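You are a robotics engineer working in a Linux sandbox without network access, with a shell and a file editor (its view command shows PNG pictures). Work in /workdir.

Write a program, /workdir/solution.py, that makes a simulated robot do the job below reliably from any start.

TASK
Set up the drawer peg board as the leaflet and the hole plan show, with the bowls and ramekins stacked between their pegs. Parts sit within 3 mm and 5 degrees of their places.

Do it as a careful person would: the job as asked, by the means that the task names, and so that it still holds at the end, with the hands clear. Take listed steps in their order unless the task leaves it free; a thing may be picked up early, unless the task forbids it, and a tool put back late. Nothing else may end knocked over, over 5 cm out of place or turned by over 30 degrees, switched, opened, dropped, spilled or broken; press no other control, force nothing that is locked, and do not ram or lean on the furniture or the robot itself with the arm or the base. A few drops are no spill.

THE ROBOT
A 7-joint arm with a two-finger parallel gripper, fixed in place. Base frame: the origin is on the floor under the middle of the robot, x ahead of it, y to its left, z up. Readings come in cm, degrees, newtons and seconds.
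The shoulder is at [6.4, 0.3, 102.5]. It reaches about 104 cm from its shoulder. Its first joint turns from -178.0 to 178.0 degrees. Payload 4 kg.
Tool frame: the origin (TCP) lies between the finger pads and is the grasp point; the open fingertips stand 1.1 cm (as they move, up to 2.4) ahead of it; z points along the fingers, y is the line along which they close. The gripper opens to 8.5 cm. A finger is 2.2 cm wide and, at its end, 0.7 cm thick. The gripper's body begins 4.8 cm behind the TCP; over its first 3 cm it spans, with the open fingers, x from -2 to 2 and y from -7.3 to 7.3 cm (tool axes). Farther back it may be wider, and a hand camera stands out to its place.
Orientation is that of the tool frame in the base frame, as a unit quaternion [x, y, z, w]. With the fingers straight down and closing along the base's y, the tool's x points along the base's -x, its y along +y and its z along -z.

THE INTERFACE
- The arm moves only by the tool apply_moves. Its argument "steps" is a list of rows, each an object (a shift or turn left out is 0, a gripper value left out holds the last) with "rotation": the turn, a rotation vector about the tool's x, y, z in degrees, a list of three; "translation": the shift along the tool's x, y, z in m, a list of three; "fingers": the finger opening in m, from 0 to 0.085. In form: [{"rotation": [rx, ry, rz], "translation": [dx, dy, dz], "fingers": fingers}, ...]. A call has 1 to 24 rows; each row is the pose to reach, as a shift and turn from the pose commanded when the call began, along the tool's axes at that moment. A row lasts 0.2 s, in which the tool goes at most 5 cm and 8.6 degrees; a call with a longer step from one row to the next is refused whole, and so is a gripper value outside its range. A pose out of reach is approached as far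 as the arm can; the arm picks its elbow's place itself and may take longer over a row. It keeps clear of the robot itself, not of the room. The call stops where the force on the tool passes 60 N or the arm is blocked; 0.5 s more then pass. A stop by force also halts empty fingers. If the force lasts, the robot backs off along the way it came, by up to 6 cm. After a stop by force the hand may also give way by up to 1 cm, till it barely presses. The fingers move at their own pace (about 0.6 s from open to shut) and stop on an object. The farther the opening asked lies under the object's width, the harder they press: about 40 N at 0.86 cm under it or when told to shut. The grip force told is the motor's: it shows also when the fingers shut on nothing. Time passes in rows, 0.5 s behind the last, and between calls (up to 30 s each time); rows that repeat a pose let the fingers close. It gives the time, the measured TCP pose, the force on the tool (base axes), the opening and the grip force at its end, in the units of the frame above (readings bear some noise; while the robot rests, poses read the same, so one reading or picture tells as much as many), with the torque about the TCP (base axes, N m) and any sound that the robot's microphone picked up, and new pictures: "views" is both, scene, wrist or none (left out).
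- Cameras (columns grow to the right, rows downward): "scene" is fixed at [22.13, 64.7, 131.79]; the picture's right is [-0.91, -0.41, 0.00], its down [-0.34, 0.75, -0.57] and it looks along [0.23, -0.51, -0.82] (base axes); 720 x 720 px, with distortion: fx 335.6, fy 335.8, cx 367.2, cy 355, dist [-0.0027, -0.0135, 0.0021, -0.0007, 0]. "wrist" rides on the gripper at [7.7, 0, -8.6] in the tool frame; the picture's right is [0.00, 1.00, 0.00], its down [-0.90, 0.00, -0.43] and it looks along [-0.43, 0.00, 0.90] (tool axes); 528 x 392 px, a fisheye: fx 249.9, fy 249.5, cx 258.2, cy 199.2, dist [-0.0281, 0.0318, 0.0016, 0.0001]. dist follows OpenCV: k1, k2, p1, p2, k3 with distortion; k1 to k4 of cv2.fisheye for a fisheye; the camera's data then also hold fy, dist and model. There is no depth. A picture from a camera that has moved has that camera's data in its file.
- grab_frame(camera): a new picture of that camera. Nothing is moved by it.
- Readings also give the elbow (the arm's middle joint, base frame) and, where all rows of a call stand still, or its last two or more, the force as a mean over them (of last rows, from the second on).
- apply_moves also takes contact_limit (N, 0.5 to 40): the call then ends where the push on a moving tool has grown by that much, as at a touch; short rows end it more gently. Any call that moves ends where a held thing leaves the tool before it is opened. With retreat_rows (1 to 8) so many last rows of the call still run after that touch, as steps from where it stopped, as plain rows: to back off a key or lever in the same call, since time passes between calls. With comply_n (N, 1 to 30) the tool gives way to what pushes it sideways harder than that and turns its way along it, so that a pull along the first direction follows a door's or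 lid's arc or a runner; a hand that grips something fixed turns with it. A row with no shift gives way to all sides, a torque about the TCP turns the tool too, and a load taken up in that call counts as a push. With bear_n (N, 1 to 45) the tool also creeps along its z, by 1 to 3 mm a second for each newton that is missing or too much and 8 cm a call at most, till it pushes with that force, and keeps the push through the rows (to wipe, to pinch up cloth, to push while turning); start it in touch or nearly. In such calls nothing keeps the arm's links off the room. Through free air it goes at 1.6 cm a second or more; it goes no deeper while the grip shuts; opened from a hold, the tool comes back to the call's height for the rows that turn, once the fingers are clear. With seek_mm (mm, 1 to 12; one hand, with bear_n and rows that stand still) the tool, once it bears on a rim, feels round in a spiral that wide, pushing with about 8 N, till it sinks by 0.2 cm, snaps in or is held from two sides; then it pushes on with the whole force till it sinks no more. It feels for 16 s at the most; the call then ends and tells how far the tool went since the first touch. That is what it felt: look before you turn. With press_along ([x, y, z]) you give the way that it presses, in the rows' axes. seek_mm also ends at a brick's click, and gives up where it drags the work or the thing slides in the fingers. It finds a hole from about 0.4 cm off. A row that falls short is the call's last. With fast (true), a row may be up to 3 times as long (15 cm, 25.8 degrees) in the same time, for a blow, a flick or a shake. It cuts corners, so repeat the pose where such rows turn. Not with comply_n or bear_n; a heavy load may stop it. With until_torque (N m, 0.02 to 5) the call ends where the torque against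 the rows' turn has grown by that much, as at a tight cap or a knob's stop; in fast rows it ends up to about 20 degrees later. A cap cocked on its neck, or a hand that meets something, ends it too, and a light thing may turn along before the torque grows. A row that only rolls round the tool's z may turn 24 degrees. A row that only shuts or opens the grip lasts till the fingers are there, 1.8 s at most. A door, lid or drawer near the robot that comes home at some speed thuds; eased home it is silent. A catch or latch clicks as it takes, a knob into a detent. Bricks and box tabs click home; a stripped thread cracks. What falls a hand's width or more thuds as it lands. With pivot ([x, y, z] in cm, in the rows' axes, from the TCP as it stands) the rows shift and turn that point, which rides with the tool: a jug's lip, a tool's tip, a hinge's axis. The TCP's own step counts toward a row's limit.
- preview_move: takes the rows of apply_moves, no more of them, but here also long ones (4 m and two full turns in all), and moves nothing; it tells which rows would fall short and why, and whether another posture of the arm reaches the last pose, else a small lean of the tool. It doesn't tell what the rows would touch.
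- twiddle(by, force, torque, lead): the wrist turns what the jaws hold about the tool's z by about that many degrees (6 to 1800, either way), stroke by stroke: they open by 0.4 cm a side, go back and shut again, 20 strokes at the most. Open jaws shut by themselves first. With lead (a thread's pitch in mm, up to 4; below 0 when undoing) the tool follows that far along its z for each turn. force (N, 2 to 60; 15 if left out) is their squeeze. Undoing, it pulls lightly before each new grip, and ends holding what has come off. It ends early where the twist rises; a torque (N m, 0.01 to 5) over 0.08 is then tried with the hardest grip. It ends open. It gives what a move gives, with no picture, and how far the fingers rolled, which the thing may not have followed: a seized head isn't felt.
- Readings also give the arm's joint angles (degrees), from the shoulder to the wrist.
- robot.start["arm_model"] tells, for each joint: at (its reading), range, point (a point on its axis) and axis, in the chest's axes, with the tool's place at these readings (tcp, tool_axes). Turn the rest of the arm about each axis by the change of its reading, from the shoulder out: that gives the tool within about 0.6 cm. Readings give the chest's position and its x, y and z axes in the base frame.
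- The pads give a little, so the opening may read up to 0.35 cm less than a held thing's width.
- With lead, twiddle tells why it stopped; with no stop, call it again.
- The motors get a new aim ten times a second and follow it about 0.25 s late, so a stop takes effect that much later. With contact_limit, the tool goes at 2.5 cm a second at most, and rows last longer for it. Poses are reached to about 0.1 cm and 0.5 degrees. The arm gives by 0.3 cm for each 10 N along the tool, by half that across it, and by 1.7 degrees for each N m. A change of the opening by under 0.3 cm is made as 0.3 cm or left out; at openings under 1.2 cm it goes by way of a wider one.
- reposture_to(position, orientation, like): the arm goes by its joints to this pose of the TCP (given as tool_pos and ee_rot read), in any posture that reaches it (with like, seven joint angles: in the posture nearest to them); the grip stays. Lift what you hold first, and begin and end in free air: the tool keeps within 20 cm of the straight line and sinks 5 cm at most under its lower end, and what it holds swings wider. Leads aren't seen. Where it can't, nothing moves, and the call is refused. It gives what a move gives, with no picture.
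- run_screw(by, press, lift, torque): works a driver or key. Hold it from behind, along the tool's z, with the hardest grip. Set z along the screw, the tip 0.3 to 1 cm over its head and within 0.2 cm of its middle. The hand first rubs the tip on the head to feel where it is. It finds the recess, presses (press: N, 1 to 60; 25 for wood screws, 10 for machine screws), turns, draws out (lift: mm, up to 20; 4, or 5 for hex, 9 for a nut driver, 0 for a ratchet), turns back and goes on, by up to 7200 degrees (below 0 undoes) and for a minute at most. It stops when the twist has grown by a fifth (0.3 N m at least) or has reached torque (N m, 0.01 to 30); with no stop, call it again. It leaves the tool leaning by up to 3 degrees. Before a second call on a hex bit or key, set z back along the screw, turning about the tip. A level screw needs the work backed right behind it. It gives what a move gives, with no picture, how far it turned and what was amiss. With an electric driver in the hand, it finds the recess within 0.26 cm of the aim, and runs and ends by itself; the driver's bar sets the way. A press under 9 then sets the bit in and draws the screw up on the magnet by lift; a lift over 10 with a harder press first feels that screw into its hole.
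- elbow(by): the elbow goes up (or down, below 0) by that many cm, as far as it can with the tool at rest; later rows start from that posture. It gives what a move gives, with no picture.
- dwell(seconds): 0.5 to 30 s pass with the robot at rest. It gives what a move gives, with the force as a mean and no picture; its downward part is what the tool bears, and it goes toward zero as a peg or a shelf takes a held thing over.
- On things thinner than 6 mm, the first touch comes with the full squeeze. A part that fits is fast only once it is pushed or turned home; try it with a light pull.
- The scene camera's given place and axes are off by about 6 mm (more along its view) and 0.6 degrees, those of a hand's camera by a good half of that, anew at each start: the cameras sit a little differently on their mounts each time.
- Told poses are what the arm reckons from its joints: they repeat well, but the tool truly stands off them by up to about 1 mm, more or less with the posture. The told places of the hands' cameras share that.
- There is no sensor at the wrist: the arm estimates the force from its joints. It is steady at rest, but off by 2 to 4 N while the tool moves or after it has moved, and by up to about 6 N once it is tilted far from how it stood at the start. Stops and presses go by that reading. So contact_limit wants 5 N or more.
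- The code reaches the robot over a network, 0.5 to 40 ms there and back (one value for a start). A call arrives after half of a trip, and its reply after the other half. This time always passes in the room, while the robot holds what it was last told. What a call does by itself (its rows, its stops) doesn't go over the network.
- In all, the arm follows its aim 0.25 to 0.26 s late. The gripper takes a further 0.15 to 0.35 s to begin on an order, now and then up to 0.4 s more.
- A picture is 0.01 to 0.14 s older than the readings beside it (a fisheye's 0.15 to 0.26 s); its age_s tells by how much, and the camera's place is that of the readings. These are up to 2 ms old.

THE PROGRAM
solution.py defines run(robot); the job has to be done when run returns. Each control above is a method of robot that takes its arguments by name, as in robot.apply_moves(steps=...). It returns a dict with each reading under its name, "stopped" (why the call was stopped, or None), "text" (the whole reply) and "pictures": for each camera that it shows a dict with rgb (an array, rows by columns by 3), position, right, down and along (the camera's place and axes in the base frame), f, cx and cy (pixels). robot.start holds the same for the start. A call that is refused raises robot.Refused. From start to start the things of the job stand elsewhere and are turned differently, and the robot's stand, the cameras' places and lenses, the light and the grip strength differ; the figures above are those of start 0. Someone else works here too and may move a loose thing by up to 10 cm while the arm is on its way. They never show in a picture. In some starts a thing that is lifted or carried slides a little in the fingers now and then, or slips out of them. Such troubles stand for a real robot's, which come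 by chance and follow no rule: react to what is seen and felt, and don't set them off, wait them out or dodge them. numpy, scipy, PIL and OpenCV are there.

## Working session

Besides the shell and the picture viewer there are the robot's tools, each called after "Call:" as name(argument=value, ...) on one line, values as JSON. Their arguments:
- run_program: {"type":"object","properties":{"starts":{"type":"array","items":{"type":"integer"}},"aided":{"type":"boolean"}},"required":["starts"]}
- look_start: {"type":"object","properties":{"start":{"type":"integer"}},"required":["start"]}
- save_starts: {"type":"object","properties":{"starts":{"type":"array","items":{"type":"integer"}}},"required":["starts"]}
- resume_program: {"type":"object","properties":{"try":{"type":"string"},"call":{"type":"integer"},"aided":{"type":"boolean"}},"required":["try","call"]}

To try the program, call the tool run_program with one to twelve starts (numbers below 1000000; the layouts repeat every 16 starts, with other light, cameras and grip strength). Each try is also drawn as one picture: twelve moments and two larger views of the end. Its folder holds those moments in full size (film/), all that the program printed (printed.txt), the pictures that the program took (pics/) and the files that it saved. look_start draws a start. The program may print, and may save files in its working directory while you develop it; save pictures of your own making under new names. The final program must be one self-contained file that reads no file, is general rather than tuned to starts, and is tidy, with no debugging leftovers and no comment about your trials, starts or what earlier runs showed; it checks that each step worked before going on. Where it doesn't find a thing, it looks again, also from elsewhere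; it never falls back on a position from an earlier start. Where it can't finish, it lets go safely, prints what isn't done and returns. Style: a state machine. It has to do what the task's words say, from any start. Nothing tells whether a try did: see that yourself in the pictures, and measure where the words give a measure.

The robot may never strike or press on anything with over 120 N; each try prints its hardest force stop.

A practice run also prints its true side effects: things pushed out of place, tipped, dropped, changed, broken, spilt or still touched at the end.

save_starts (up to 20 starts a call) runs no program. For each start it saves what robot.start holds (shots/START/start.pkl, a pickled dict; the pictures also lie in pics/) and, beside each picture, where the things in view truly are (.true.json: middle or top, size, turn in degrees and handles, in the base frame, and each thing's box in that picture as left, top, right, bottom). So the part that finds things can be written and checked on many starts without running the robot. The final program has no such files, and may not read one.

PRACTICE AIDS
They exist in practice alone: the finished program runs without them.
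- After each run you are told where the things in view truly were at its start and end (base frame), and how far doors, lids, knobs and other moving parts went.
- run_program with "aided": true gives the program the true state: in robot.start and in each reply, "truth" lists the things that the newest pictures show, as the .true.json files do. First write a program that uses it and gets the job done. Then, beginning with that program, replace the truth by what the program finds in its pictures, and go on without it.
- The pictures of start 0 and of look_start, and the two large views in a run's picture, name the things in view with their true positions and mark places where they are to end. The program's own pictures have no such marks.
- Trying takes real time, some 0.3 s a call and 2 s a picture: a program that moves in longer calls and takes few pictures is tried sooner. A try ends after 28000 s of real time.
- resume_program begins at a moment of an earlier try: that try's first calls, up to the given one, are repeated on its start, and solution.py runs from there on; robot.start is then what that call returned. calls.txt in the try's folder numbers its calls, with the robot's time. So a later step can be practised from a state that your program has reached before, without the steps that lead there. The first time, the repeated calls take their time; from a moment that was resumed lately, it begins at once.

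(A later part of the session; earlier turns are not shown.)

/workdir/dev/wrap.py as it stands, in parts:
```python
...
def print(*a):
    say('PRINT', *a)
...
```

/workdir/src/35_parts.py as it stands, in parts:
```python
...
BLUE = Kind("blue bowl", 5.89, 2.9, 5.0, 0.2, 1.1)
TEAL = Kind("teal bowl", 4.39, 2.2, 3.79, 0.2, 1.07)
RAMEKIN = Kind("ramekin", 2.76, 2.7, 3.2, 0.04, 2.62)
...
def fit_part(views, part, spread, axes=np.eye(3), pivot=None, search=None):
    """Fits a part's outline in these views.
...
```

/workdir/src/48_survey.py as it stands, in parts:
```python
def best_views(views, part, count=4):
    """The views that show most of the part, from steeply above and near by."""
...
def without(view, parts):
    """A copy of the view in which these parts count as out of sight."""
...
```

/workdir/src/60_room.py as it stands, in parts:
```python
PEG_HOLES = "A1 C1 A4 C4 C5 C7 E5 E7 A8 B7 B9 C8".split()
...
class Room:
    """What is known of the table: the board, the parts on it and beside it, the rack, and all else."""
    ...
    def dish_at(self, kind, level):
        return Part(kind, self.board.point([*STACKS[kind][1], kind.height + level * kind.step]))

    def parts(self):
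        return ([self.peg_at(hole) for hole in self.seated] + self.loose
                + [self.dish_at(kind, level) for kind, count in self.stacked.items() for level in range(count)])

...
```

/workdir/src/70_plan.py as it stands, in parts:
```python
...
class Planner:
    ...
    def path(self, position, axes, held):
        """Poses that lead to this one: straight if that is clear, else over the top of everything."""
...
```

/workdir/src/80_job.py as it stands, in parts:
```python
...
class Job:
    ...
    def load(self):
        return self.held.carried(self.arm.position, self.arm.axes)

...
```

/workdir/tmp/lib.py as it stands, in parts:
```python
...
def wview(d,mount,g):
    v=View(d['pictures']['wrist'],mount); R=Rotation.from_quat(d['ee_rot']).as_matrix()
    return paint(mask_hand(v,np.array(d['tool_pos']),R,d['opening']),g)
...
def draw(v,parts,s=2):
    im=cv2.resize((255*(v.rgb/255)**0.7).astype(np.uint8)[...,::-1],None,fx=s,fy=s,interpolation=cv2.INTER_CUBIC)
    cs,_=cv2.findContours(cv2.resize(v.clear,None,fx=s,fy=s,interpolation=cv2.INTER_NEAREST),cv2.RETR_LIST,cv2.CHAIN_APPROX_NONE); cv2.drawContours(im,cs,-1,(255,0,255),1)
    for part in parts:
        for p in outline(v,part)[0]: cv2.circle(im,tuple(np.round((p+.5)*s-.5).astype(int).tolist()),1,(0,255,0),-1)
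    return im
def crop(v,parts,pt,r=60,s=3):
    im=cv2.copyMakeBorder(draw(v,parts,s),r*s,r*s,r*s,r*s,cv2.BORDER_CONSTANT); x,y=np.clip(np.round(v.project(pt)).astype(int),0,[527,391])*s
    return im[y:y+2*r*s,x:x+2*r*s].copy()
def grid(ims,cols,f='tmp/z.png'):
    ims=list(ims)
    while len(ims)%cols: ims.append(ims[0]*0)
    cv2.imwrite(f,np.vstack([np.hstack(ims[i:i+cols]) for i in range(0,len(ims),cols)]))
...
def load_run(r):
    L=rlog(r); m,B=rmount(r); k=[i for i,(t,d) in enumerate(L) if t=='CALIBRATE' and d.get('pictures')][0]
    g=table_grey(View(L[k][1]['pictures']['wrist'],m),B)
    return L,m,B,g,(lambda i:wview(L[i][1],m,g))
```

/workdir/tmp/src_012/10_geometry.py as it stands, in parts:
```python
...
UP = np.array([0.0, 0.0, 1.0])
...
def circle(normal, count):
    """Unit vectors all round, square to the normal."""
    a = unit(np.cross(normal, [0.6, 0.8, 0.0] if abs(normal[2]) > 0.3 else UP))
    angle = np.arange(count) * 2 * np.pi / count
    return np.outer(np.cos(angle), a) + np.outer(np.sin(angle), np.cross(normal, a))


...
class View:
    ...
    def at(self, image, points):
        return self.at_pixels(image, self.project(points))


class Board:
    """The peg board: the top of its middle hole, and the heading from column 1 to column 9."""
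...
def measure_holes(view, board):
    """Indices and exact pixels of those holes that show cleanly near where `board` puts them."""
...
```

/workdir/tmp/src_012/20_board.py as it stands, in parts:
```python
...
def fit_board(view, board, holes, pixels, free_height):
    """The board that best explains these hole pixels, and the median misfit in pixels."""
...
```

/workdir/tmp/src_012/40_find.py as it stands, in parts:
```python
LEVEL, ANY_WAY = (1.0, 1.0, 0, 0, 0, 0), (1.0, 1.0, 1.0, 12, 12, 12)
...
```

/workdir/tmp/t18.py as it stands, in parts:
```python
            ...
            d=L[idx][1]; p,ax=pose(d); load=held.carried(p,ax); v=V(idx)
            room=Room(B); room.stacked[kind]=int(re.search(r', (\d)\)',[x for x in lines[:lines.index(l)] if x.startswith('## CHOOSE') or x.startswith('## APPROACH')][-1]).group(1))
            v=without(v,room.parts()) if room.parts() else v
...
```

Call:
run_program(starts=[10,11,12,13], aided=true)

```text
start 10: the program ran to its end; ended at 898 s after 484 calls; force stops 0; side effects: none; picture: runs/014_start10/film.png
truly, at the start (base frame, cm): drawer peg board middle [57.8, 5.6, 74.7], turned -89.0 degrees; drawer peg middle [36.4, 32.9, 78.9], turned -90.0 degrees; drawer peg middle [36.4, 28.7, 78.9], turned -90.0 degrees; drawer peg middle [36.4, 24.5, 78.9], turned -90.0 degrees; drawer peg middle [36.4, 20.3, 78.9], turned -90.0 degrees; drawer peg middle [36.4, 16.1, 78.9], turned -90.0 degrees; drawer peg middle [36.5, 11.9, 78.9], turned -90.0 degrees; drawer peg middle [36.5, 7.7, 78.9], turned -90.0 degrees; drawer peg middle [36.5, 3.5, 78.9], turned -90.0 degrees; drawer peg middle [36.5, -0.7, 78.9], turned -90.0 degrees; drawer peg middle [36.6, -4.9, 78.9], turned -90.0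 degrees; drawer peg middle [36.6, -9.1, 78.9], turned -90.0 degrees; drawer peg middle [36.6, -13.3, 78.9], turned -90.0 degrees; blue dessert bowl middle [47.2, 32.3, 76.6], turned -84.0 degrees; blue dessert bowl middle [67.1, 35.4, 76.6], turned -91.0 degrees; teal dip bowl middle [47.8, -20.2, 76.0], turned -86.0 degrees
truly, at the end (base frame, cm): drawer peg board middle [57.8, 5.6, 74.7], turned -89.0 degrees; drawer peg middle [58.2, -6.5, 79.0], turned 164.0 degrees; drawer peg middle [54.3, -10.5, 79.0], turned -178.0 degrees; drawer peg middle [58.0, 21.6, 79.0], turned -128.0 degrees; drawer peg middle [50.0, 21.5, 79.0], turned -123.0 degrees; drawer peg middle [54.2, -2.4, 79.0], turned -118.0 degrees; drawer peg middle [58.1, 9.6, 79.0], turned -126.0 degrees; drawer peg middle [50.1, 9.5, 79.0], turned -149.0 degrees; drawer peg middle [58.1, 5.6, 79.0], turned -96.0 degrees; drawer peg middle [58.2, -2.4, 79.0], turned -29.0 degrees; drawer peg middle [66.1, 5.6, 79.0], turned -21.0 degrees; drawer peg middle [66.1, -2.4, 79.0], turned -14.0 degrees; drawer peg middle [50.2, -6.5, 79.0], turned -85.0 degrees; blue dessert bowl middle [54.0, 15.5, 78.1], turned 147.0 degrees; blue dessert bowl middle [53.9, 15.5, 79.2], turned 149.0 degrees; teal dip bowl middle [62.2, 1.6, 77.5], turned -90.0 degrees
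survey: seated 0 stacked [0, 0, 0] loose PPPPPPPPPPPPBBTTTRRR
   miss depth 0.14
   setback INSERT ('peg', 'C1') -> INSERT call 60
survey: seated 12 stacked [2, 3, 3] loose 
b0:0,-4,-5 b1:23,-15,-6 b1:1,-14,-3 b1:1,-13,-3 b1:0,-9,-3 t0:3,6,-2 t1:-2,21,2 t1:2,2,2 t2:1,22,8 t2:-1,-2,7
r0:12,-9,12 r0:2,-1,15 r1:6,5,21 r2:16,9,25 b1:3,-5,-4 t2:0,-1,6 r2:12,8,25
PRINT The peg board is set up.

start 11: the program ran to its end; ended at 343 s after 178 calls; force stops 0; side effects: none; picture: runs/014_start11/film.png
truly, at the start (base frame, cm): drawer peg board middle [46.6, 54.6, 74.7], turned -39.0 degrees; drawer peg middle [11.7, 59.7, 78.9], turned -42.0 degrees; drawer peg middle [14.8, 56.8, 78.9], turned -42.0 degrees; drawer peg middle [17.9, 54.0, 78.9], turned -42.0 degrees; drawer peg middle [21.0, 51.2, 78.9], turned -42.0 degrees; drawer peg middle [24.1, 48.3, 78.9], turned -42.0 degrees; drawer peg middle [27.2, 45.5, 78.9], turned -42.0 degrees; drawer peg middle [30.3, 42.7, 78.9], turned -42.0 degrees; drawer peg middle [33.4, 39.9, 78.9], turned -42.0 degrees; drawer peg middle [36.5, 37.0, 78.9], turned -42.0 degrees; drawer peg middle [39.6, 34.2, 78.9], turned -42.0 degrees; drawer peg middle [42.7, 31.4, 78.9], turned -42.0 degrees; drawer peg middle [45.8, 28.6, 78.9], turned -42.0 degrees; blue dessert bowl middle [21.9, 69.3, 76.6], turned -45.0 degrees; blue dessert bowl middle [35.0, 84.5, 76.6], turned -63.0 degrees; teal dip bowl middle [55.5, 24.4, 76.0], turned -50.0 degrees
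truly, at the end (base frame, cm): drawer peg board middle [46.6, 54.6, 74.7], turned -39.0 degrees; drawer peg middle [11.7, 59.7, 78.9], turned -42.0 degrees; drawer peg middle [14.8, 56.8, 78.9], turned -42.0 degrees; drawer peg middle [17.9, 54.0, 78.9], turned -42.0 degrees; drawer peg middle [29.3, 58.6, 79.0], turned -80.0 degrees; drawer peg middle [34.2, 64.8, 79.0], turned -106.0 degrees; drawer peg middle [51.7, 61.1, 79.0], turned -56.0 degrees; drawer peg middle [38.7, 51.1, 79.0], turned -112.0 degrees; drawer peg middle [43.6, 57.4, 79.0], turned 13.0 degrees; drawer peg middle [46.8, 54.9, 79.0], turned 78.0 degrees; drawer peg middle [53.0, 49.9, 79.0], turned 23.0 degrees; drawer peg middle [58.0, 56.1, 79.0], turned 25.0 degrees; drawer peg middle [45.8, 28.5, 78.9], turned -42.0 degrees; blue dessert bowl middle [21.9, 69.3, 76.6], turned -45.0 degrees; blue dessert bowl middle [35.0, 84.5, 76.6], turned -63.0 degrees; teal dip bowl middle [55.5, 24.4, 76.0], turned -50.0 degrees
   setback CALIBRATE None -> CALIBRATE call 9
survey: seated 0 stacked [0, 0, 0] loose PPPPPPPPPPPPBBTTTRRR
   setback CARRY ('peg', 'E7') -> CARRY call 158
   setback CARRY ('peg', 'E7') -> CARRY call 160
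   setback CARRY ('peg', 'E7') -> CARRY call 162
   setback CARRY ('peg', 'E7') -> CARRY call 164
   setback CARRY ('peg', 'E7') -> CARRY call 166
   setback CARRY ('peg', 'E7') -> CARRY call 168
   setback CARRY ('peg', 'E7') -> CARRY call 170
   setback CARRY ('peg', 'E7') -> CARRY call 172
   setback CARRY ('peg', 'E7') -> CARRY call 174
PRINT Not done: peg in E7, peg in A8, peg in B7, peg in B9, peg in C8, blue bowl 1, blue bowl 2, teal bowl 1, teal bowl 2, teal bowl 3, ramekin 1, ramekin 2, ramekin 3.

start 12: the program ran to its end; ended at 901 s after 502 calls; force stops 0; side effects: none; picture: runs/014_start12/film.png
truly, at the start (base frame, cm): drawer peg board middle [51.6, 11.0, 74.7], turned -91.0 degrees; drawer peg middle [32.5, 31.7, 78.9], turned -88.0 degrees; drawer peg middle [32.6, 27.5, 78.9], turned -88.0 degrees; drawer peg middle [32.7, 23.3, 78.9], turned -88.0 degrees; drawer peg middle [32.8, 19.1, 78.9], turned -88.0 degrees; drawer peg middle [32.9, 14.9, 78.9], turned -88.0 degrees; drawer peg middle [33.0, 10.7, 78.9], turned -88.0 degrees; drawer peg middle [33.2, 6.5, 78.9], turned -88.0 degrees; drawer peg middle [33.3, 2.3, 78.9], turned -88.0 degrees; drawer peg middle [33.4, -1.9, 78.9], turned -88.0 degrees; drawer peg middle [33.5, -6.1, 78.9], turned -88.0 degrees; drawer peg middle [33.6, -10.3, 78.9], turned -88.0 degrees; drawer peg middle [33.7, -14.5, 78.9], turned -88.0 degrees; blue dessert bowl middle [44.5, 38.5, 76.6], turned -90.0 degrees; blue dessert bowl middle [57.9, 37.8, 76.6], turned -89.0 degrees; teal dip bowl middle [45.4, -15.2, 76.0], turned -11.0 degrees
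truly, at the end (base frame, cm): drawer peg board middle [51.6, 11.0, 74.7], turned -91.0 degrees; drawer peg middle [51.6, -1.0, 79.0], turned -80.0 degrees; drawer peg middle [44.3, 27.1, 79.0], turned -136.0 degrees; drawer peg middle [52.3, 27.0, 79.0], turned -131.0 degrees; drawer peg middle [59.9, 10.8, 79.0], turned -111.0 degrees; drawer peg middle [43.9, 15.2, 79.0], turned -119.0 degrees; drawer peg middle [52.0, 15.0, 79.0], turned -127.0 degrees; drawer peg middle [51.9, 10.9, 79.0], turned -104.0 degrees; drawer peg middle [51.7, 3.0, 79.0], turned -36.0 degrees; drawer peg middle [59.7, 2.8, 79.0], turned -27.0 degrees; drawer peg middle [43.6, -0.9, 79.0], turned -19.0 degrees; drawer peg middle [47.7, 3.1, 79.0], turned -40.0 degrees; drawer peg middle [47.5, -5.0, 79.0], turned -63.0 degrees; blue dessert bowl middle [48.1, 21.1, 78.1], turned 134.0 degrees; blue dessert bowl middle [48.1, 21.0, 79.2], turned 173.0 degrees; teal dip bowl middle [55.8, 6.9, 77.5], turned 53.0 degrees
survey: seated 0 stacked [0, 0, 0] loose PPPPPPPPPPPPBBTTTRRR
   slid blue bowl 0.22 0.68 235
   relay to [32.5 -2.5  0.1]
   setback CHOOSE ('ramekin', 2) -> SURVEY call 420
survey: seated 12 stacked [2, 3, 2] loose R
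survey: seated 12 stacked [2, 3, 3] loose 
b0:-11,-10,-2 b0:-6,-2,0 b1:13,-5,1 b1:1,-3,1 t0:-3,1,1 t1:11,-6,4 t1:-7,-6,5 t2:11,5,7 r0:0,1,18 r1:5,-1,16
b1:7,-3,-1 t2:15,6,9 t2:8,5,7 r1:5,1,9 r2:8,3,23 b1:4,-3,-1 t2:6,4,9 r2:5,-1,21
PRINT The peg board is set up.

start 13: the program ran to its end; ended at 914 s after 500 calls; force stops 0; side effects: none; picture: runs/014_start13/film.png
truly, at the start (base frame, cm): drawer peg board middle [47.4, 34.7, 74.7], turned -42.0 degrees; drawer peg middle [17.4, 34.9, 78.9], turned -42.0 degrees; drawer peg middle [20.5, 32.1, 78.9], turned -42.0 degrees; drawer peg middle [23.6, 29.3, 78.9], turned -42.0 degrees; drawer peg middle [26.7, 26.5, 78.9], turned -42.0 degrees; drawer peg middle [29.8, 23.7, 78.9], turned -42.0 degrees; drawer peg middle [33.0, 20.9, 78.9], turned -42.0 degrees; drawer peg middle [36.1, 18.0, 78.9], turned -42.0 degrees; drawer peg middle [39.2, 15.2, 78.9], turned -42.0 degrees; drawer peg middle [42.3, 12.4, 78.9], turned -42.0 degrees; drawer peg middle [45.4, 9.6, 78.9], turned -42.0 degrees; drawer peg middle [48.5, 6.8, 78.9], turned -42.0 degrees; drawer peg middle [51.7, 4.0, 78.9], turned -42.0 degrees; blue dessert bowl middle [21.9, 48.1, 76.6], turned -45.0 degrees; blue dessert bowl middle [32.5, 58.7, 76.6], turned -45.0 degrees; teal dip bowl middle [60.7, 10.2, 76.0], turned -36.0 degrees
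truly, at the end (base frame, cm): drawer peg board middle [47.4, 34.7, 74.7], turned -42.0 degrees; drawer peg middle [56.5, 26.8, 79.0], turned -126.0 degrees; drawer peg middle [35.7, 45.7, 79.0], turned -105.0 degrees; drawer peg middle [30.3, 39.7, 79.0], turned -98.0 degrees; drawer peg middle [53.0, 40.9, 79.0], turned -46.0 degrees; drawer peg middle [39.3, 31.7, 79.0], turned 21.0 degrees; drawer peg middle [44.7, 37.6, 79.0], turned 26.0 degrees; drawer peg middle [47.6, 34.9, 79.0], turned -40.0 degrees; drawer peg middle [53.5, 29.5, 79.0], turned -4.0 degrees; drawer peg middle [58.9, 35.5, 79.0], turned 5.0 degrees; drawer peg middle [51.2, 21.0, 79.0], turned -8.0 degrees; drawer peg middle [50.9, 26.6, 79.0], turned 11.0 degrees; drawer peg middle [56.8, 21.2, 79.0], turned -29.0 degrees; blue dessert bowl middle [37.5, 38.7, 78.1], turned -143.0 degrees; blue dessert bowl middle [37.4, 38.6, 79.2], turned -152.0 degrees; teal dip bowl middle [53.3, 35.2, 77.5], turned 1.0 degrees
survey: seated 0 stacked [0, 0, 0] loose PPPPPPPPPPPPBBTTTRRR
   miss depth 0.04
   setback INSERT ('peg', 'C1') -> INSERT call 60
   slid blue bowl 0.38 0.75 262
   halted: stopped in row 5: the held thing left the tool; the commanded pose is now the measured one
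   setback GRASP ('ramekin', 0) -> RECOVER call 390
survey: seated 12 stacked [2, 3, 0] loose RRR
survey: seated 12 stacked [2, 3, 3] loose 
b0:-2,-1,-4 b1:-26,-12,-3 b1:-9,-10,-3 b1:-8,-9,-2 b1:-8,-8,-4 t0:5,7,-3 t1:17,-1,3 t1:8,1,1 t2:22,-6,6 t2:-2,-2,5
b1:-10,-3,-1 t2:-1,-1,3 r0:-2,2,-1 r1:-7,1,2 r2:2,6,20 b1:-4,-8,1 t2:-1,-1,7 r2:4,4,19
PRINT The peg board is set up.
```

```bash
cd /workdir && cat tmp/lg.sh; cat tmp/lib.py; grep -n "board\|cal\|setback" runs/014_start11/log.txt | cut -c1-170 | sed -n '1,6p;20,60p'
```

```text
#!/bin/bash
# usage: lg.sh RUN from to
awk -v a="$2" -v b="$3" '{ if (match($0,/^  \[[0-9]+\]/)) { n=substr($0,RSTART+3,RLENGTH-4)+0 } if (n>=a && n<=b) print }' /workdir/runs/$1*/log.txt | grep -v "every row is in reach" | grep -v "peg near" | sed -e "s/(Kind(name='\([a-z ]*\)'[^)]*)/(\1/" -e 's/apply_ //' | cut -c1-${4:-200}
import glob,pickle,json,time
for _f in sorted(glob.glob('/workdir/src/*.py')): exec(compile(open(_f).read(),_f,'exec'))
np.set_printoptions(precision=2, suppress=True, linewidth=180)
def shot(s): return pickle.load(open(f'/workdir/shots/{s}/start.pkl','rb'))
def truth(s): return json.load(open(f'/workdir/shots/{s}/pics/000_scene.true.json'))['things']
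def true_board(s):
    b=truth(s)[0]; B=Board(b['centre'][:2]+[75.5],b['yaw']); return Board(B.point([0,.25,0]),B.yaw)
def rlog(r): return pickle.load(open(glob.glob(f'/workdir/runs/{r}*/log.pkl')[0],'rb'))
def calib(shots,board):
    obs=[]
    for pic in shots:
        v=View(pic); b=find_board(v,board.centre,30)[0]; i,uv=measure_holes(v,b); obs.append((v,i,uv))
    def f(x):
        b=Board(board.centre+x[6:9],board.yaw+x[9]); out=[]
        for v,i,uv in obs:
            v.set_mount(x[:6]); out.append((v.project(b.point(DOTS[i]))-uv).ravel())
        return np.concatenate(out)
    r=least_squares(f,np.zeros(10),loss='soft_l1',f_scale=0.3)
    print('cal',np.degrees(r.x[:3]),r.x[3:],np.sqrt((r.fun**2).mean()),[len(o[1]) for o in obs])
    return r.x[:6],Board(board.centre+r.x[6:9],board.yaw+r.x[9])
def wview(d,mount,g):
    v=View(d['pictures']['wrist'],mount); R=Rotation.from_quat(d['ee_rot']).as_matrix()
    return paint(mask_hand(v,np.array(d['tool_pos']),R,d['opening']),g)
import re
def dbg(*a): pass
say=print
def rmount(r):
    t=[l for l in open(glob.glob(f'/workdir/runs/{r}*/log.txt')[0]) if l.startswith('MOUNT')][-1]
    m,c,y=[json.loads(x) for x in re.findall(r'\[.*?\]',t)]
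    return np.array(m),Board(c,y[0])

def draw(v,parts,s=2):
    im=cv2.resize((255*(v.rgb/255)**0.7).astype(np.uint8)[...,::-1],None,fx=s,fy=s,interpolation=cv2.INTER_CUBIC)
    cs,_=cv2.findContours(cv2.resize(v.clear,None,fx=s,fy=s,interpolation=cv2.INTER_NEAREST),cv2.RETR_LIST,cv2.CHAIN_APPROX_NONE); cv2.drawContours(im,cs,-1,(255,0,255),1)
    for part in parts:
        for p in outline(v,part)[0]: cv2.circle(im,tuple(np.round((p+.5)*s-.5).astype(int).tolist()),1,(0,255,0),-1)
    return im
def crop(v,parts,pt,r=60,s=3):
    im=cv2.copyMakeBorder(draw(v,parts,s),r*s,r*s,r*s,r*s,cv2.BORDER_CONSTANT); x,y=np.clip(np.round(v.project(pt)).astype(int),0,[527,391])*s
    return im[y:y+2*r*s,x:x+2*r*s].copy()
def grid(ims,cols,f='tmp/z.png'):
    ims=list(ims)
    while len(ims)%cols: ims.append(ims[0]*0)
    cv2.imwrite(f,np.vstack([np.hstack(ims[i:i+cols]) for i in range(0,len(ims),cols)]))
def oldcal(r):
    L=rlog(r); s=int(r.split('start')[1]); pics=[d['pictures']['wrist'] for t,d in L if t=='cal' and d.get('pictures')]
    m,B=calib(pics,true_board(s)); return L,m,B,table_grey(View(pics[0],m),B)
def pose(d): return np.array(d['tool_pos']),Rotation.from_quat(d['ee_rot']).as_matrix()
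def load_run(r):
    L=rlog(r); m,B=rmount(r); k=[i for i,(t,d) in enumerate(L) if t=='CALIBRATE' and d.get('pictures')][0]
    g=table_grey(View(L[k][1]['pictures']['wrist'],m),B)
    return L,m,B,g,(lambda i:wview(L[i][1],m,g))
12:cal [1.22 0.33 1.85] [ 1.29 -1.03 -1.72] 5.2
14:   setback CALIBRATE None -> CALIBRATE call 9
22:cal [-0.17 -0.15 -0.12] [ 0.06  0.13 -0.43] 0.13
104:   board 29 45 [-0.01  0.02  0.05] 0.01 0.06
108:   board 28 43 [ 0.01 -0.02 -0.01] 0.01 0.07
134:   board 19 38 [0.   0.02 0.04] -0.01 0.07
324:   setback CARRY ('peg', 'E7') -> CARRY call 162
328:   setback CARRY ('peg', 'E7') -> CARRY call 164
332:   setback CARRY ('peg', 'E7') -> CARRY call 166
336:   setback CARRY ('peg', 'E7') -> CARRY call 168
340:   setback CARRY ('peg', 'E7') -> CARRY call 170
344:   setback CARRY ('peg', 'E7') -> CARRY call 172
348:   setback CARRY ('peg', 'E7') -> CARRY call 174
```

```bash
cd /workdir && tmp/lg.sh 014_start11 0 17 220 | head -30; tmp/lg.sh 014_start11 152 178 200 | head -50; cat > tmp/t30.py <<'E'
exec(open('tmp/lib.py').read())
L,m,B,g,V=load_run('014_start11')
ims=[draw(V(i),[],1) for i in range(len(L)) if L[i][0]=='CALIBRATE' and L[i][1].get('pictures')][:5]+[draw(V(158),[],1)]
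grid(ims,3)
E
python3 tmp/t30.py
```

```text
## FIND_BOARD 
  [1] n=4 t=1.3 p=[11.67, 41.9, 107.1] F=[-2.0, 0.1, -2.7] op=8.52 q=[81, 16, -1, 84, 0, 81, 98]   
  [2] grab_frame {'stopped': None, 'text': 'taken', 'taken': ''}
  [3] grab_frame {'stopped': None, 'text': 'taken', 'taken': ''}
## CALIBRATE 
  [4] repost n=0 t=7.2 p=[31.36, 33.83, 106.67] F=[-0.6, -1.7, 0.0] op=8.52 q=[53, 16, 0, 84, 0, 80, 1]   
  [5] n=12 t=10.1 p=[44.68, 52.22, 98.18] F=[-0.1, -2.3, 1.6] op=8.52 q=[53, 36, -1, 72, 0, 53, 0] PIC  
  [6] n=17 t=14.1 p=[48.14, 50.16, 89.06] F=[-1.7, -1.5, 0.7] op=8.52 q=[44, 57, -19, 45, 16, 80, 83] PIC  
  [7] n=18 t=18.4 p=[47.94, 50.08, 89.06] F=[0.9, -1.5, -0.7] op=8.52 q=[65, 59, 11, 45, 16, 81, -11] PIC  
  [8] n=17 t=22.5 p=[41.94, 54.81, 89.06] F=[-0.3, -2.3, -0.6] op=8.52 q=[61, 56, 13, 47, -11, 79, -84] PIC  
  [9] n=18 t=26.7 p=[41.72, 54.93, 88.99] F=[-0.5, -0.6, -0.3] op=8.52 q=[40, 61, -17, 43, -10, 82, 10] PIC  
cal [1.22 0.33 1.85] [ 1.29 -1.03 -1.72] 5.2
MOUNT [0.021340758591625604, 0.0056779254037469, 0.032208053344792896, 1.2937853267273882, -1.0334506455797077, -1.722135818501084] [49.17949893678091, 55.427964544005064, 75.68021723098144] [-40.36744933059593]
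   setback CALIBRATE None -> CALIBRATE call 9
## CALIBRATE 
  [10] repost n=0 t=29.6 p=[31.31, 33.73, 106.69] F=[-0.3, -1.2, 0.5] op=8.52 q=[52, 16, -2, 84, 0, 80, 1]   
  [11] n=12 t=32.5 p=[44.7, 52.23, 98.2] F=[0.7, -3.1, -0.1] op=8.52 q=[52, 36, -2, 72, 1, 53, 0] PIC  
  [12] n=17 t=36.5 p=[50.35, 50.74, 90.64] F=[0.3, -1.3, 0.1] op=8.52 q=[44, 60, -19, 36, 16, 86, 84] PIC  
  [13] n=17 t=40.6 p=[44.24, 55.33, 89.97] F=[0.9, -2.3, -0.7] op=8.52 q=[68, 62, 8, 36, 18, 86, -10] PIC  
  [14] n=18 t=44.8 p=[44.14, 56.29, 90.55] F=[-0.1, -0.5, -0.4] op=8.52 q=[58, 60, 6, 33, -6, 87, -88] PIC  
  [15] n=17 t=48.9 p=[45.75, 49.92, 89.88] F=[-1.6, -1.8, -0.8] op=8.52 q=[32, 58, -21, 48, -7, 79, 9] PIC  
cal [-0.17 -0.15 -0.12] [ 0.06  0.13 -0.43] 0.13
MOUNT [-0.002947187441059162, -0.002557294315983067, -0.0020610099664059357, 0.059297402206692086, 0.1273614018699673, -0.43059494056625364] [46.740128285630064, 54.84126551817509, 75.45643889055847] [-38.515499792690086
## SURVEY 
  [17] n=11 t=51.9 p=[25.59, 42.93, 99.85] F=[-0.3, -1.3, -1.0] op=8.52 q=[53, 26, -19, 84, 8, 72, -6] PIC  
  [152] n=4 t=303.9 p=[42.71, 31.35, 86.25] F=[1.6, -3.8, -1.2] op=3.45 q=[73, 34, 31, 105, 3, 37, -70]   
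  [153] n=9 t=306.2 p=[42.71, 31.37, 82.57] F=[-0.2, -4.3, 0.6] op=3.45 q=[72, 38, 30, 107, 2, 31, -70]   
  [154] n=2 t=307.5 p=[42.71, 31.4, 82.69] F=[0.5, -3.8, 0.0] op=1.96 q=[72, 38, 30, 107, 2, 31, -70]   
  [155] n=4 t=308.9 p=[42.74, 31.43, 84.15] F=[0.5, -4.6, -1.6] op=1.96 q=[73, 36, 30, 106, 2, 33, -70]   
  [156] n=5 t=310.4 p=[42.74, 31.37, 94.4] F=[0.0, -0.9, -2.0] op=1.96 q=[75, 27, 33, 99, 6, 49, -69]   
## CARRY ('peg', 'E7')
  [158] n=15 t=314.1 p=[57.95, 56.06, 94.43] F=[0.1, -1.9, -0.9] op=1.96 q=[46, 55, -1, 40, -1, 65, 6] PIC  
   setback CARRY ('peg', 'E7') -> CARRY call 158
## CARRY ('peg', 'E7')
  [160] n=5 t=315.9 p=[57.94, 56.16, 94.38] F=[0.1, -2.3, -1.8] op=1.96 q=[46, 56, -1, 40, -1, 65, 5] PIC  
   setback CARRY ('peg', 'E7') -> CARRY call 160
## CARRY ('peg', 'E7')
  [162] n=5 t=317.6 p=[57.94, 56.17, 94.48] F=[-0.1, -2.3, -1.5] op=1.96 q=[46, 56, -1, 40, -1, 65, 5] PIC  
   setback CARRY ('peg', 'E7') -> CARRY call 162
## CARRY ('peg', 'E7')
  [164] n=5 t=319.4 p=[57.94, 56.17, 94.47] F=[0.0, -2.4, -1.5] op=1.96 q=[46, 56, -1, 40, -1, 65, 5] PIC  
   setback CARRY ('peg', 'E7') -> CARRY call 164
## CARRY ('peg', 'E7')
  [166] n=5 t=321.2 p=[57.94, 56.17, 94.47] F=[0.0, -2.4, -1.5] op=1.96 q=[46, 56, -1, 40, -1, 65, 5] PIC  
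   setback CARRY ('peg', 'E7') -> CARRY call 166
## CARRY ('peg', 'E7')
  [168] n=5 t=323.0 p=[58.04, 56.07, 94.49] F=[-0.2, -2.1, -1.6] op=1.96 q=[46, 56, -1, 40, -1, 65, 6] PIC  
   setback CARRY ('peg', 'E7') -> CARRY call 168
## CARRY ('peg', 'E7')
  [170] n=5 t=324.7 p=[57.95, 56.08, 94.46] F=[-0.5, -2.3, -1.6] op=1.96 q=[46, 55, -1, 40, -1, 65, 6] PIC  
   setback CARRY ('peg', 'E7') -> CARRY call 170
## CARRY ('peg', 'E7')
  [172] n=5 t=326.4 p=[58.05, 56.04, 94.35] F=[-1.0, -2.0, -0.6] op=1.96 q=[46, 56, -1, 40, -1, 65, 6] PIC  
   setback CARRY ('peg', 'E7') -> CARRY call 172
## CARRY ('peg', 'E7')
  [174] n=5 t=328.2 p=[57.94, 56.19, 94.33] F=[-0.2, -2.4, -0.6] op=1.96 q=[46, 56, -1, 40, -1, 65, 5] PIC  
   setback CARRY ('peg', 'E7') -> CARRY call 174
## CARRY ('peg', 'E7')
## GIVE_UP ('peg', 'E7')
## LET_GO ('peg', 'E7')
  [175] n=24 t=335.9 p=[57.99, 56.14, 83.56] F=[0.4, -2.5, -0.4] op=1.96 q=[47, 60, 0, 50, -3, 50, 7]  stopped in row 21: the force on the tool changed by as much as was asked; the commanded pose now 
  [176] n=2 t=337.2 p=[57.97, 56.17, 83.65] F=[0.1, -1.2, -0.3] op=3.04 q=[47, 60, 0, 50, -3, 50, 7]   
  [177] n=7 t=339.1 p=[57.93, 56.12, 93.67] F=[0.2, -1.6, -2.4] op=3.04 q=[47, 56, 0, 41, -2, 64, 6]   
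## PARK ('peg', 'E7')
PRINT Not done: peg in E7, peg in A8, peg in B7, peg in B9, peg in C8, blue bowl 1, blue bowl 2, teal bowl 1, teal bowl 2, teal bowl 3, ramekin 1, ramekin 2, ramekin 3.
  [178] n=16 t=342.9 p=[31.32, 33.79, 106.08] F=[1.4, -2.4, -1.0] op=3.04 q=[51, 16, -2, 85, 0, 79, 0]   
```

View /workdir/tmp/z.png

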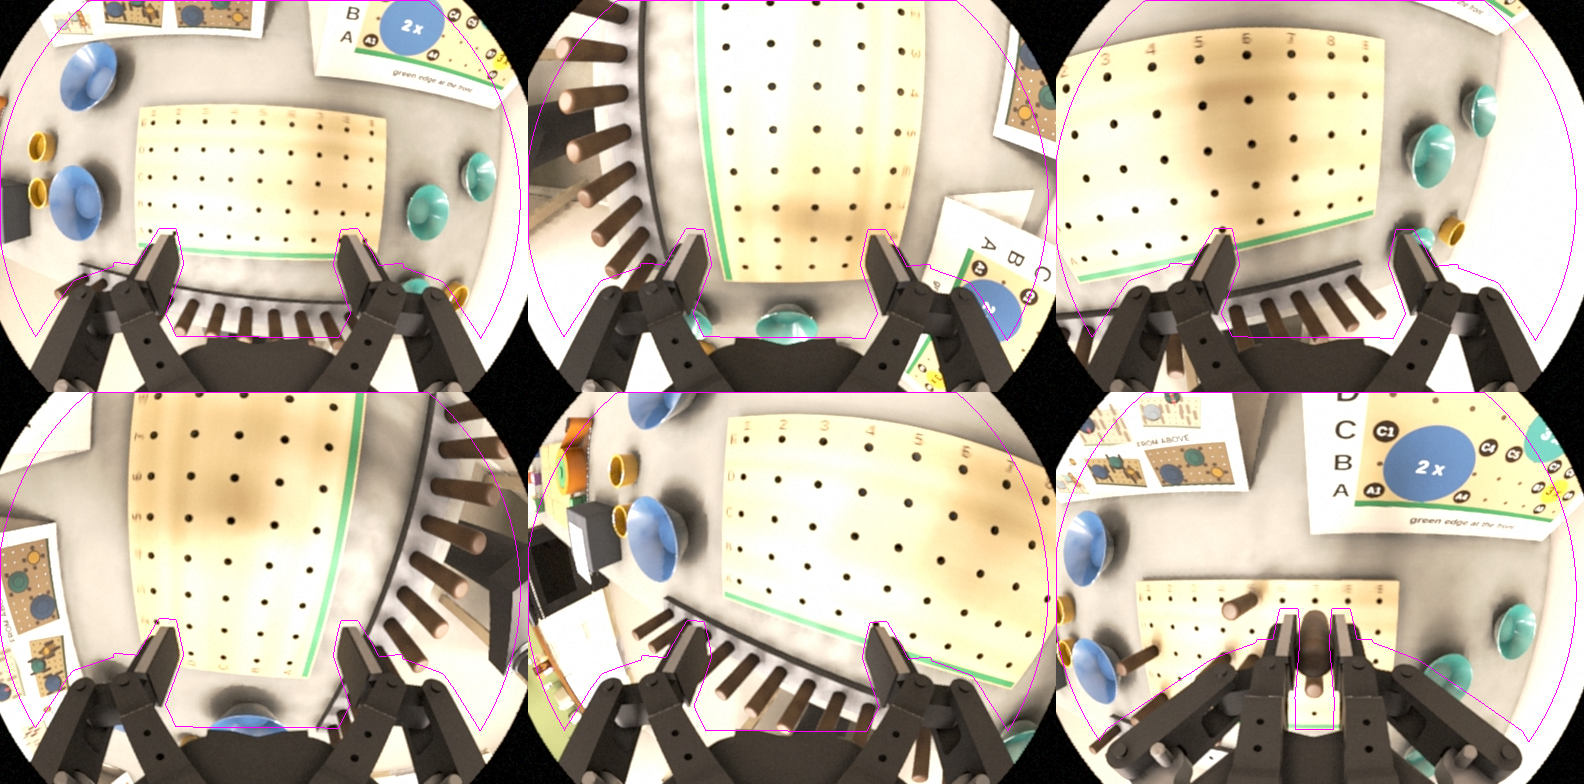

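```bash
cd /workdir && for s in 10 12 13; do echo "== $s"; grep -E "placed [0-9]|nudged|set down" runs/014_start$s/log.txt | sed -e 's/truth-mine//' | cut -c1-150; done
```

```text
== 10
   set down at [-0.05  0.    0.13] False way [ 1. -0. -0.]
   placed 0 [ 0.   -0.04 -0.05] [1.] [' [0.06 0.01 0.04] tilt 0']
   set down at [-0.01 -0.01 -0.02] False way [ 1. -0. -0.]
   placed 1 [ 0.23 -0.15 -0.06] [1.] [' [0.08 0.04 0.06] tilt 0']
   nudged [-0.59  0.08  0.  ] short -0.01 False
   placed 1 [ 0.01 -0.14 -0.03] [0.99] [' [0.09 0.05 0.02] tilt 0']
   nudged [0.   0.49 0.  ] short -0.01 False
   placed 1 [ 0.01 -0.13 -0.03] [0.98] [' [0.06 0.03 0.01] tilt 0']
   nudged [0.   0.48 0.  ] short -0.01 False
   placed 1 [ 0.   -0.09 -0.03] [0.98] [' [0.01 0.03 0.01] tilt 0']
   set down at [-0.01  0.05  0.11] False way [-0.01  1.   -0.  ]
   placed 0 [ 0.03  0.06 -0.02] [1.] [' [0.07 0.07 0.04] tilt 0']
   set down at [-0.03  0.01 -0.04] False way [-0.  1. -0.]
   placed 1 [-0.02  0.21  0.02] [1.] [' [-0.08  0.01 -1.07] tilt 0']
   nudged [-0.   -0.56  0.  ] short -0.01 False
   placed 1 [0.02 0.02 0.02] [1.] [' [ 0.09  0.06 -1.07] tilt 0']
   set down at [-0.01 -0.    0.01] False way [ 0.  1. -0.]
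   placed 2 [0.01 0.22 0.08] [1.] [' [-0.11  0.05 -2.21] tilt 0']
   nudged [-0.07 -0.57  0.  ] short 0.02 False
   placed 2 [-0.01 -0.02  0.07] [1.] [' [ 0.12  0.02 -2.19] tilt 0']
   set down at [ 0.02 -0.05  0.16] False way [ 0.  0. -1.]
   placed 0 [ 0.12 -0.09  0.12] [0.69] []
   nudged [-0.35  0.35  0.  ] short -0.04 False
   placed 0 [ 0.02 -0.01  0.15] [0.81] []
   set down at [-0.02  0.06  0.13] False way [ 0.  0. -1.]
   placed 1 [0.06 0.05 0.21] [0.83] []
   set down at [0.07 0.01 0.12] False way [ 0.  0. -1.]
   placed 2 [0.16 0.09 0.25] [0.89] []
   placed 1 [ 0.03 -0.05 -0.04] [0.98] [' [-0.02  0.03  0.03] tilt 0']
   placed 2 [ 0.   -0.01  0.06] [1.] [' [ 0.11  0.05 -2.18] tilt 0']
   placed 2 [0.12 0.08 0.25] [0.88] []
== 12
   set down at [-0.06  0.    0.1 ] False way [ 1.    0.01 -0.  ]
   placed 0 [-0.11 -0.1  -0.02] [0.99] [' [-0.02  0.03 -0.01] tilt 0']
   nudged [0.19 0.45 0.  ] short -0.01 False
   placed 0 [-0.06 -0.02  0.  ] [1.] [' [ 0.01 -0.01 -0.  ] tilt 0']
   set down at [-0.06  0.02 -0.06] False way [ 1.    0.02 -0.  ]
   placed 1 [ 0.13 -0.05  0.01] [1.] [' [ 0.03 -0.05 -0.02] tilt 0']
   nudged [-0.48  0.06  0.  ] short 0.01 False
   placed 1 [ 0.01 -0.03  0.01] [0.99] [' [ 0.03 -0.04 -0.01] tilt 0']
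   set down at [-0.01  0.    0.27] False way [ 0.01  1.   -0.  ]
   placed 0 [-0.03  0.01  0.01] [0.99] [' [-0.01  0.02 -0.  ] tilt 0']
   set down at [-0.01 -0.02  0.03] False way [ 1.  0. -0.]
   placed 1 [ 0.11 -0.06  0.04] [1.] [' [ 0.07  0.14 -1.1 ] tilt 0']
   nudged [-0.46 -0.    0.  ] short -0.07 False
   placed 1 [-0.07 -0.06  0.05] [1.] [' [ 0.06 -0.03 -1.11] tilt 0']
   set down at [-0.02  0.05  0.08] False way [ 1.    0.02 -0.  ]
   placed 2 [0.11 0.05 0.07] [1.] [' [-0.05  0.15 -2.2 ] tilt 0']
   set down at [-0.04  0.01  0.17] False way [ 0.  0. -1.]
   set down at [-0.02  0.03  0.15] False way [ 0.  0. -1.]
   placed 0 [0.   0.01 0.18] [0.73] []
   set down at [-0.03  0.02  0.19] False way [ 0.  0. -1.]
   placed 1 [ 0.05 -0.01  0.16] [0.82] []
   placed 1 [ 0.07 -0.03 -0.01] [1.] [' [ 0.01 -0.01 -0.01] tilt 0']
   placed 2 [0.15 0.06 0.09] [1.] [' [-0.04  0.17 -2.24] tilt 0']
   nudged [-0.5  -0.07  0.  ] short 0.03 False
   placed 2 [0.08 0.05 0.07] [1.] [' [-0.04  0.11 -2.22] tilt 0']
   placed 1 [0.05 0.01 0.09] [0.78] []
   set down at [-0.01  0.03  0.18] True way [ 0.  0. -1.]
   placed 2 [0.08 0.03 0.23] [0.84] []
   placed 1 [ 0.04 -0.03 -0.01] [0.98] [' [ 0.02 -0.03 -0.04] tilt 0']
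   placed 2 [0.06 0.04 0.09] [1.] [' [-0.04  0.12 -2.23] tilt 0']
   placed 2 [ 0.05 -0.01  0.21] [0.81] []
== 13
   set down at [0.   0.05 0.12] False way [ 1.    0.01 -0.  ]
   placed 0 [-0.02 -0.01 -0.04] [0.99] [' [0.09 0.06 0.04] tilt 0']
   set down at [ 0.01 -0.    0.  ] False way [ 1.    0.01 -0.  ]
   placed 1 [-0.26 -0.12 -0.03] [0.99] [' [ 0.05 -0.04  0.02] tilt 0']
   nudged [0.62 0.08 0.  ] short 0.01 False
   placed 1 [-0.09 -0.1  -0.03] [0.99] [' [ 0.1  -0.04  0.02] tilt 0']
   nudged [0.24 0.41 0.  ] short 0.0 False
   placed 1 [-0.08 -0.09 -0.02] [0.99] [' [ 0.1  -0.02  0.02] tilt 0']
   nudged [0.24 0.41 0.  ] short -0.02 False
   placed 1 [-0.08 -0.08 -0.04] [1.] [' [ 0.1  -0.02  0.05] tilt 0']
   set down at [0.07 0.01 0.15] False way [-0.01  1.   -0.  ]
   placed 0 [ 0.05  0.07 -0.03] [0.98] [' [ 0.02 -0.04  0.02] tilt 0']
   set down at [0.02 0.06 0.06] False way [ 1.    0.01 -0.  ]
   placed 1 [ 0.17 -0.01  0.03] [0.99] [' [-0.01  0.11 -1.11] tilt 0']
   nudged [-0.52 -0.    0.  ] short 0.04 False
   placed 1 [0.08 0.01 0.01] [1.] [' [ 0.04  0.02 -1.08] tilt 0']
   set down at [ 0.01  0.02 -0.01] False way [ 1.    0.01 -0.  ]
   placed 2 [ 0.22 -0.06  0.06] [1.] [' [-0.02  0.19 -2.22] tilt 0']
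   nudged [-0.57  0.08  0.  ] short -0.03 False
   placed 2 [-0.02 -0.02  0.05] [1.] [' [ 0.12 -0.02 -2.2 ] tilt 0']
   placed 1 [-0.1  -0.03 -0.01] [0.97] [' [ 0.11 -0.05 -0.02] tilt 0']
   placed 2 [-0.01 -0.01  0.03] [0.99] [' [ 0.12 -0.02 -2.19] tilt 0']
   set down at [ 0.03 -0.01  0.13] False way [ 0.  0. -1.]
   placed 0 [-0.02  0.02 -0.01] [0.73] []
   set down at [-0.02  0.01  0.11] False way [ 0.  0. -1.]
   placed 1 [-0.07  0.01  0.02] [0.77] []
   set down at [0.02 0.04 0.16] False way [ 0.  0. -1.]
   placed 2 [0.02 0.06 0.2 ] [0.77] []
   placed 1 [-0.04 -0.08  0.01] [0.98] [' [ 0.1  -0.02  0.  ] tilt 0']
   placed 2 [-0.01 -0.01  0.07] [1.] [' [ 0.13 -0.02 -2.22] tilt 0']
   placed 2 [0.04 0.04 0.19] [0.74] []
```

```bash
cd /workdir && cat > tmp/t31.py <<'E'
exec(open('tmp/lib.py').read())
ims=[]
for r in ('014_start10','014_start12','014_start13'):
    L,m,B,g,V=load_run(r); room=Room(B)
    idx=[i for i in range(len(L)) if L[i][0]=='CHECK_DISH' and L[i][1].get('pictures')]
    i=idx[-1]; v=V(i); place=room.dish_at(RAMEKIN,2)
    f=fit_part([v],place,(0.7,0.7,0.5,0,0,0)); f2=fit_part([v],place,ANY_WAY)
    sv=[V(k) for k in range(len(L)-60,len(L)) if L[k][0]=='SURVEY' and L[k][1].get('pictures')]
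    bv=best_views(sv,place); f3=fit_part(bv,place,ANY_WAY); f4=fit_part(bv+[v],place,ANY_WAY)
    for x in (f,f2,f3,f4): print(r,i,(x.top-place.top)@B.axes,round(x.lean,1),x.shares.mean(1))
    ims+= [crop(v,[],place.top,65,3),crop(v,[f],place.top,65,3)]
grid([ims[0],ims[2],ims[4],ims[1],ims[3],ims[5]],3)
E
python3 tmp/t31.py
```

```text
014_start10 483 [0.12 0.09 0.21] 0.0 [0.89]
014_start10 483 [0.14 0.1  0.23] 2.6 [0.91]
014_start10 483 [ 0.09  0.01 -0.11] 2.8 [0.53 0.52 0.88 0.46]
014_start10 483 [0.11 0.06 0.12] 3.7 [0.69 0.62 0.56 0.51 0.8 ]
014_start12 501 [0.09 0.   0.18] 0.0 [0.8]
014_start12 501 [ 0.15 -0.01  0.22] 6.8 [0.8]
014_start12 501 [ 0.08 -0.08  0.26] 3.4 [0.78 0.71 0.72 0.87]
014_start12 501 [ 0.09 -0.05  0.22] 3.8 [0.72 0.9  0.63 0.83 0.82]
014_start13 499 [0.05 0.02 0.18] 0.0 [0.74]
014_start13 499 [-0.07  0.01  0.32] 11.7 [0.77]
014_start13 499 [-0.11 -0.02  0.02] 4.2 [0.66 0.66 0.71 0.76]
014_start13 499 [-0.03 -0.01  0.05] 5.4 [0.67 0.62 0.65 0.63 0.48]
```

View /workdir/tmp/z.png

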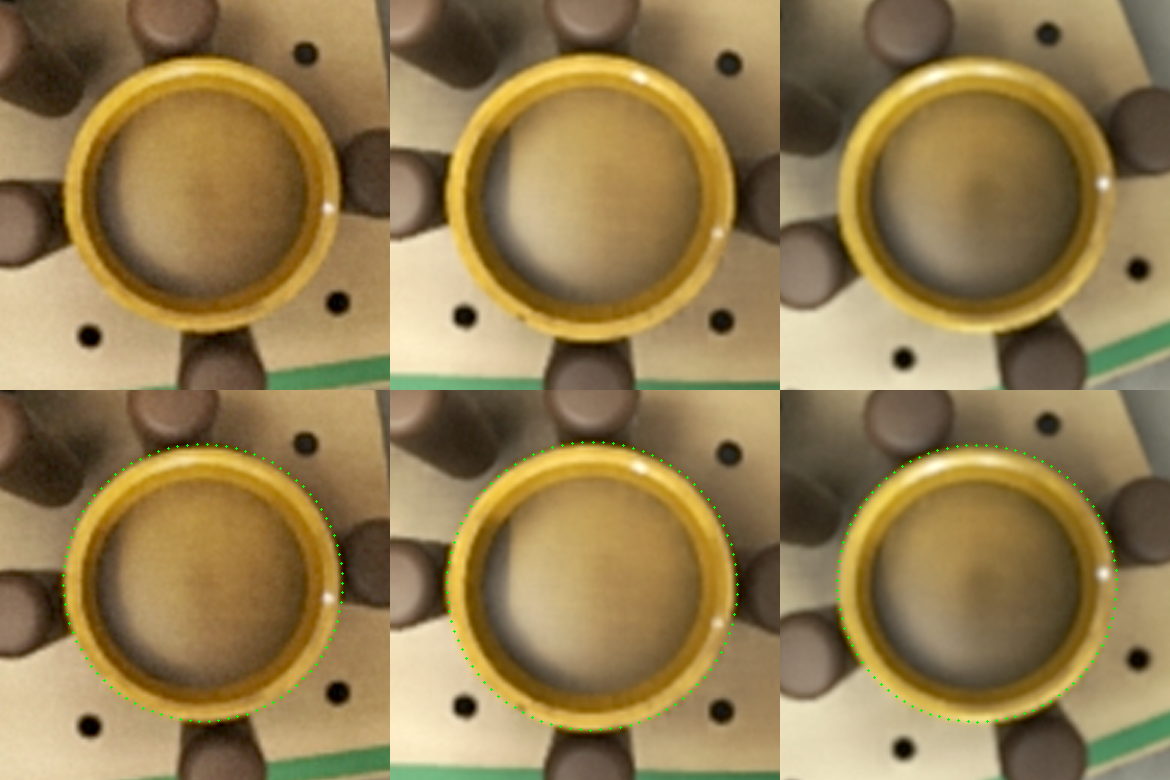

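```bash
cd /workdir && cat > tmp/t32.py <<'E'
exec(open('tmp/lib.py').read())
import os
# collect ramekin check views
if not os.path.exists('tmp/ramchecks.pkl'):
    C=[]
    for r in ('014_start10','014_start12','014_start13'):
        L,m,B,g,V=load_run(r); room=Room(B)
        txt=open(glob.glob(f'runs/{r}/log.txt')[0]).read().split('\n'); slot=None
        for l in txt:
            if l.startswith('##'): slot=l
            k=re.match(r'  \[(\d+)\].*PIC',l)
            if k and 'ramekin' in slot and 'CHECK_DISH' in slot:
                i=int(k.group(1)); lev=int(re.search(r', (\d)\)',slot).group(1))
                room.seated=set(PEG_HOLES); v=V(i); w=without(v,room.parts()+[room.dish_at(RAMEKIN,lev),room.dish_at(TEAL,2),room.dish_at(BLUE,1)])
                h,px=measure_holes(w,B); b=fit_board(w,B,h,px,True)[0]
                C.append((r,i,L[i][1],m,g,b.centre,b.yaw,lev,len(h)))
    pickle.dump(C,open('tmp/ramchecks.pkl','wb'))
C=pickle.load(open('tmp/ramchecks.pkl','rb'))
import matplotlib; matplotlib.use('Agg'); import matplotlib.pyplot as plt
fig,ax=plt.subplots(3,4,figsize=(16,10))
for (r,i,d,m,g,c,y,lev,n),a in zip(C,ax.ravel()):
    v=wview(d,m,g); room=Room(Board(c,y)); place=room.dish_at(RAMEKIN,lev)
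    f=fit_part([v],place,(0.7,0.7,0,0,0,0))
    rad=np.linspace(1.9,3.4,61); pts=f.top+rad[None,:,None]*circle(UP,90)[:,None]
    col=v.at(v.even,pts)[0]; st=v.at(v.strength['ramekin'],pts)[0]; cr=v.at(v.strength['crest'],pts)[0]; mk=v.at(v.mask['ramekin'],pts)[0]
    a.plot(rad,np.median(col,0)); a.plot(rad,np.median(st,0),'k'); a.plot(rad,np.median(cr,0),'m'); a.plot(rad,100*np.median(mk,0),'c'); a.set_title(f'{r} {i} lev{lev} n{n} z{c[2]:.2f}'); a.grid()
plt.tight_layout(); plt.savefig('tmp/z.png',dpi=80)
E
python3 tmp/t32.py
```

```text
Traceback (most recent call last):
  File "/workdir/tmp/t32.py", line 19, in <module>
    import matplotlib; matplotlib.use('Agg'); import matplotlib.pyplot as plt
    ^^^^^^^^^^^^^^^^^
ModuleNotFoundError: No module named 'matplotlib'
```

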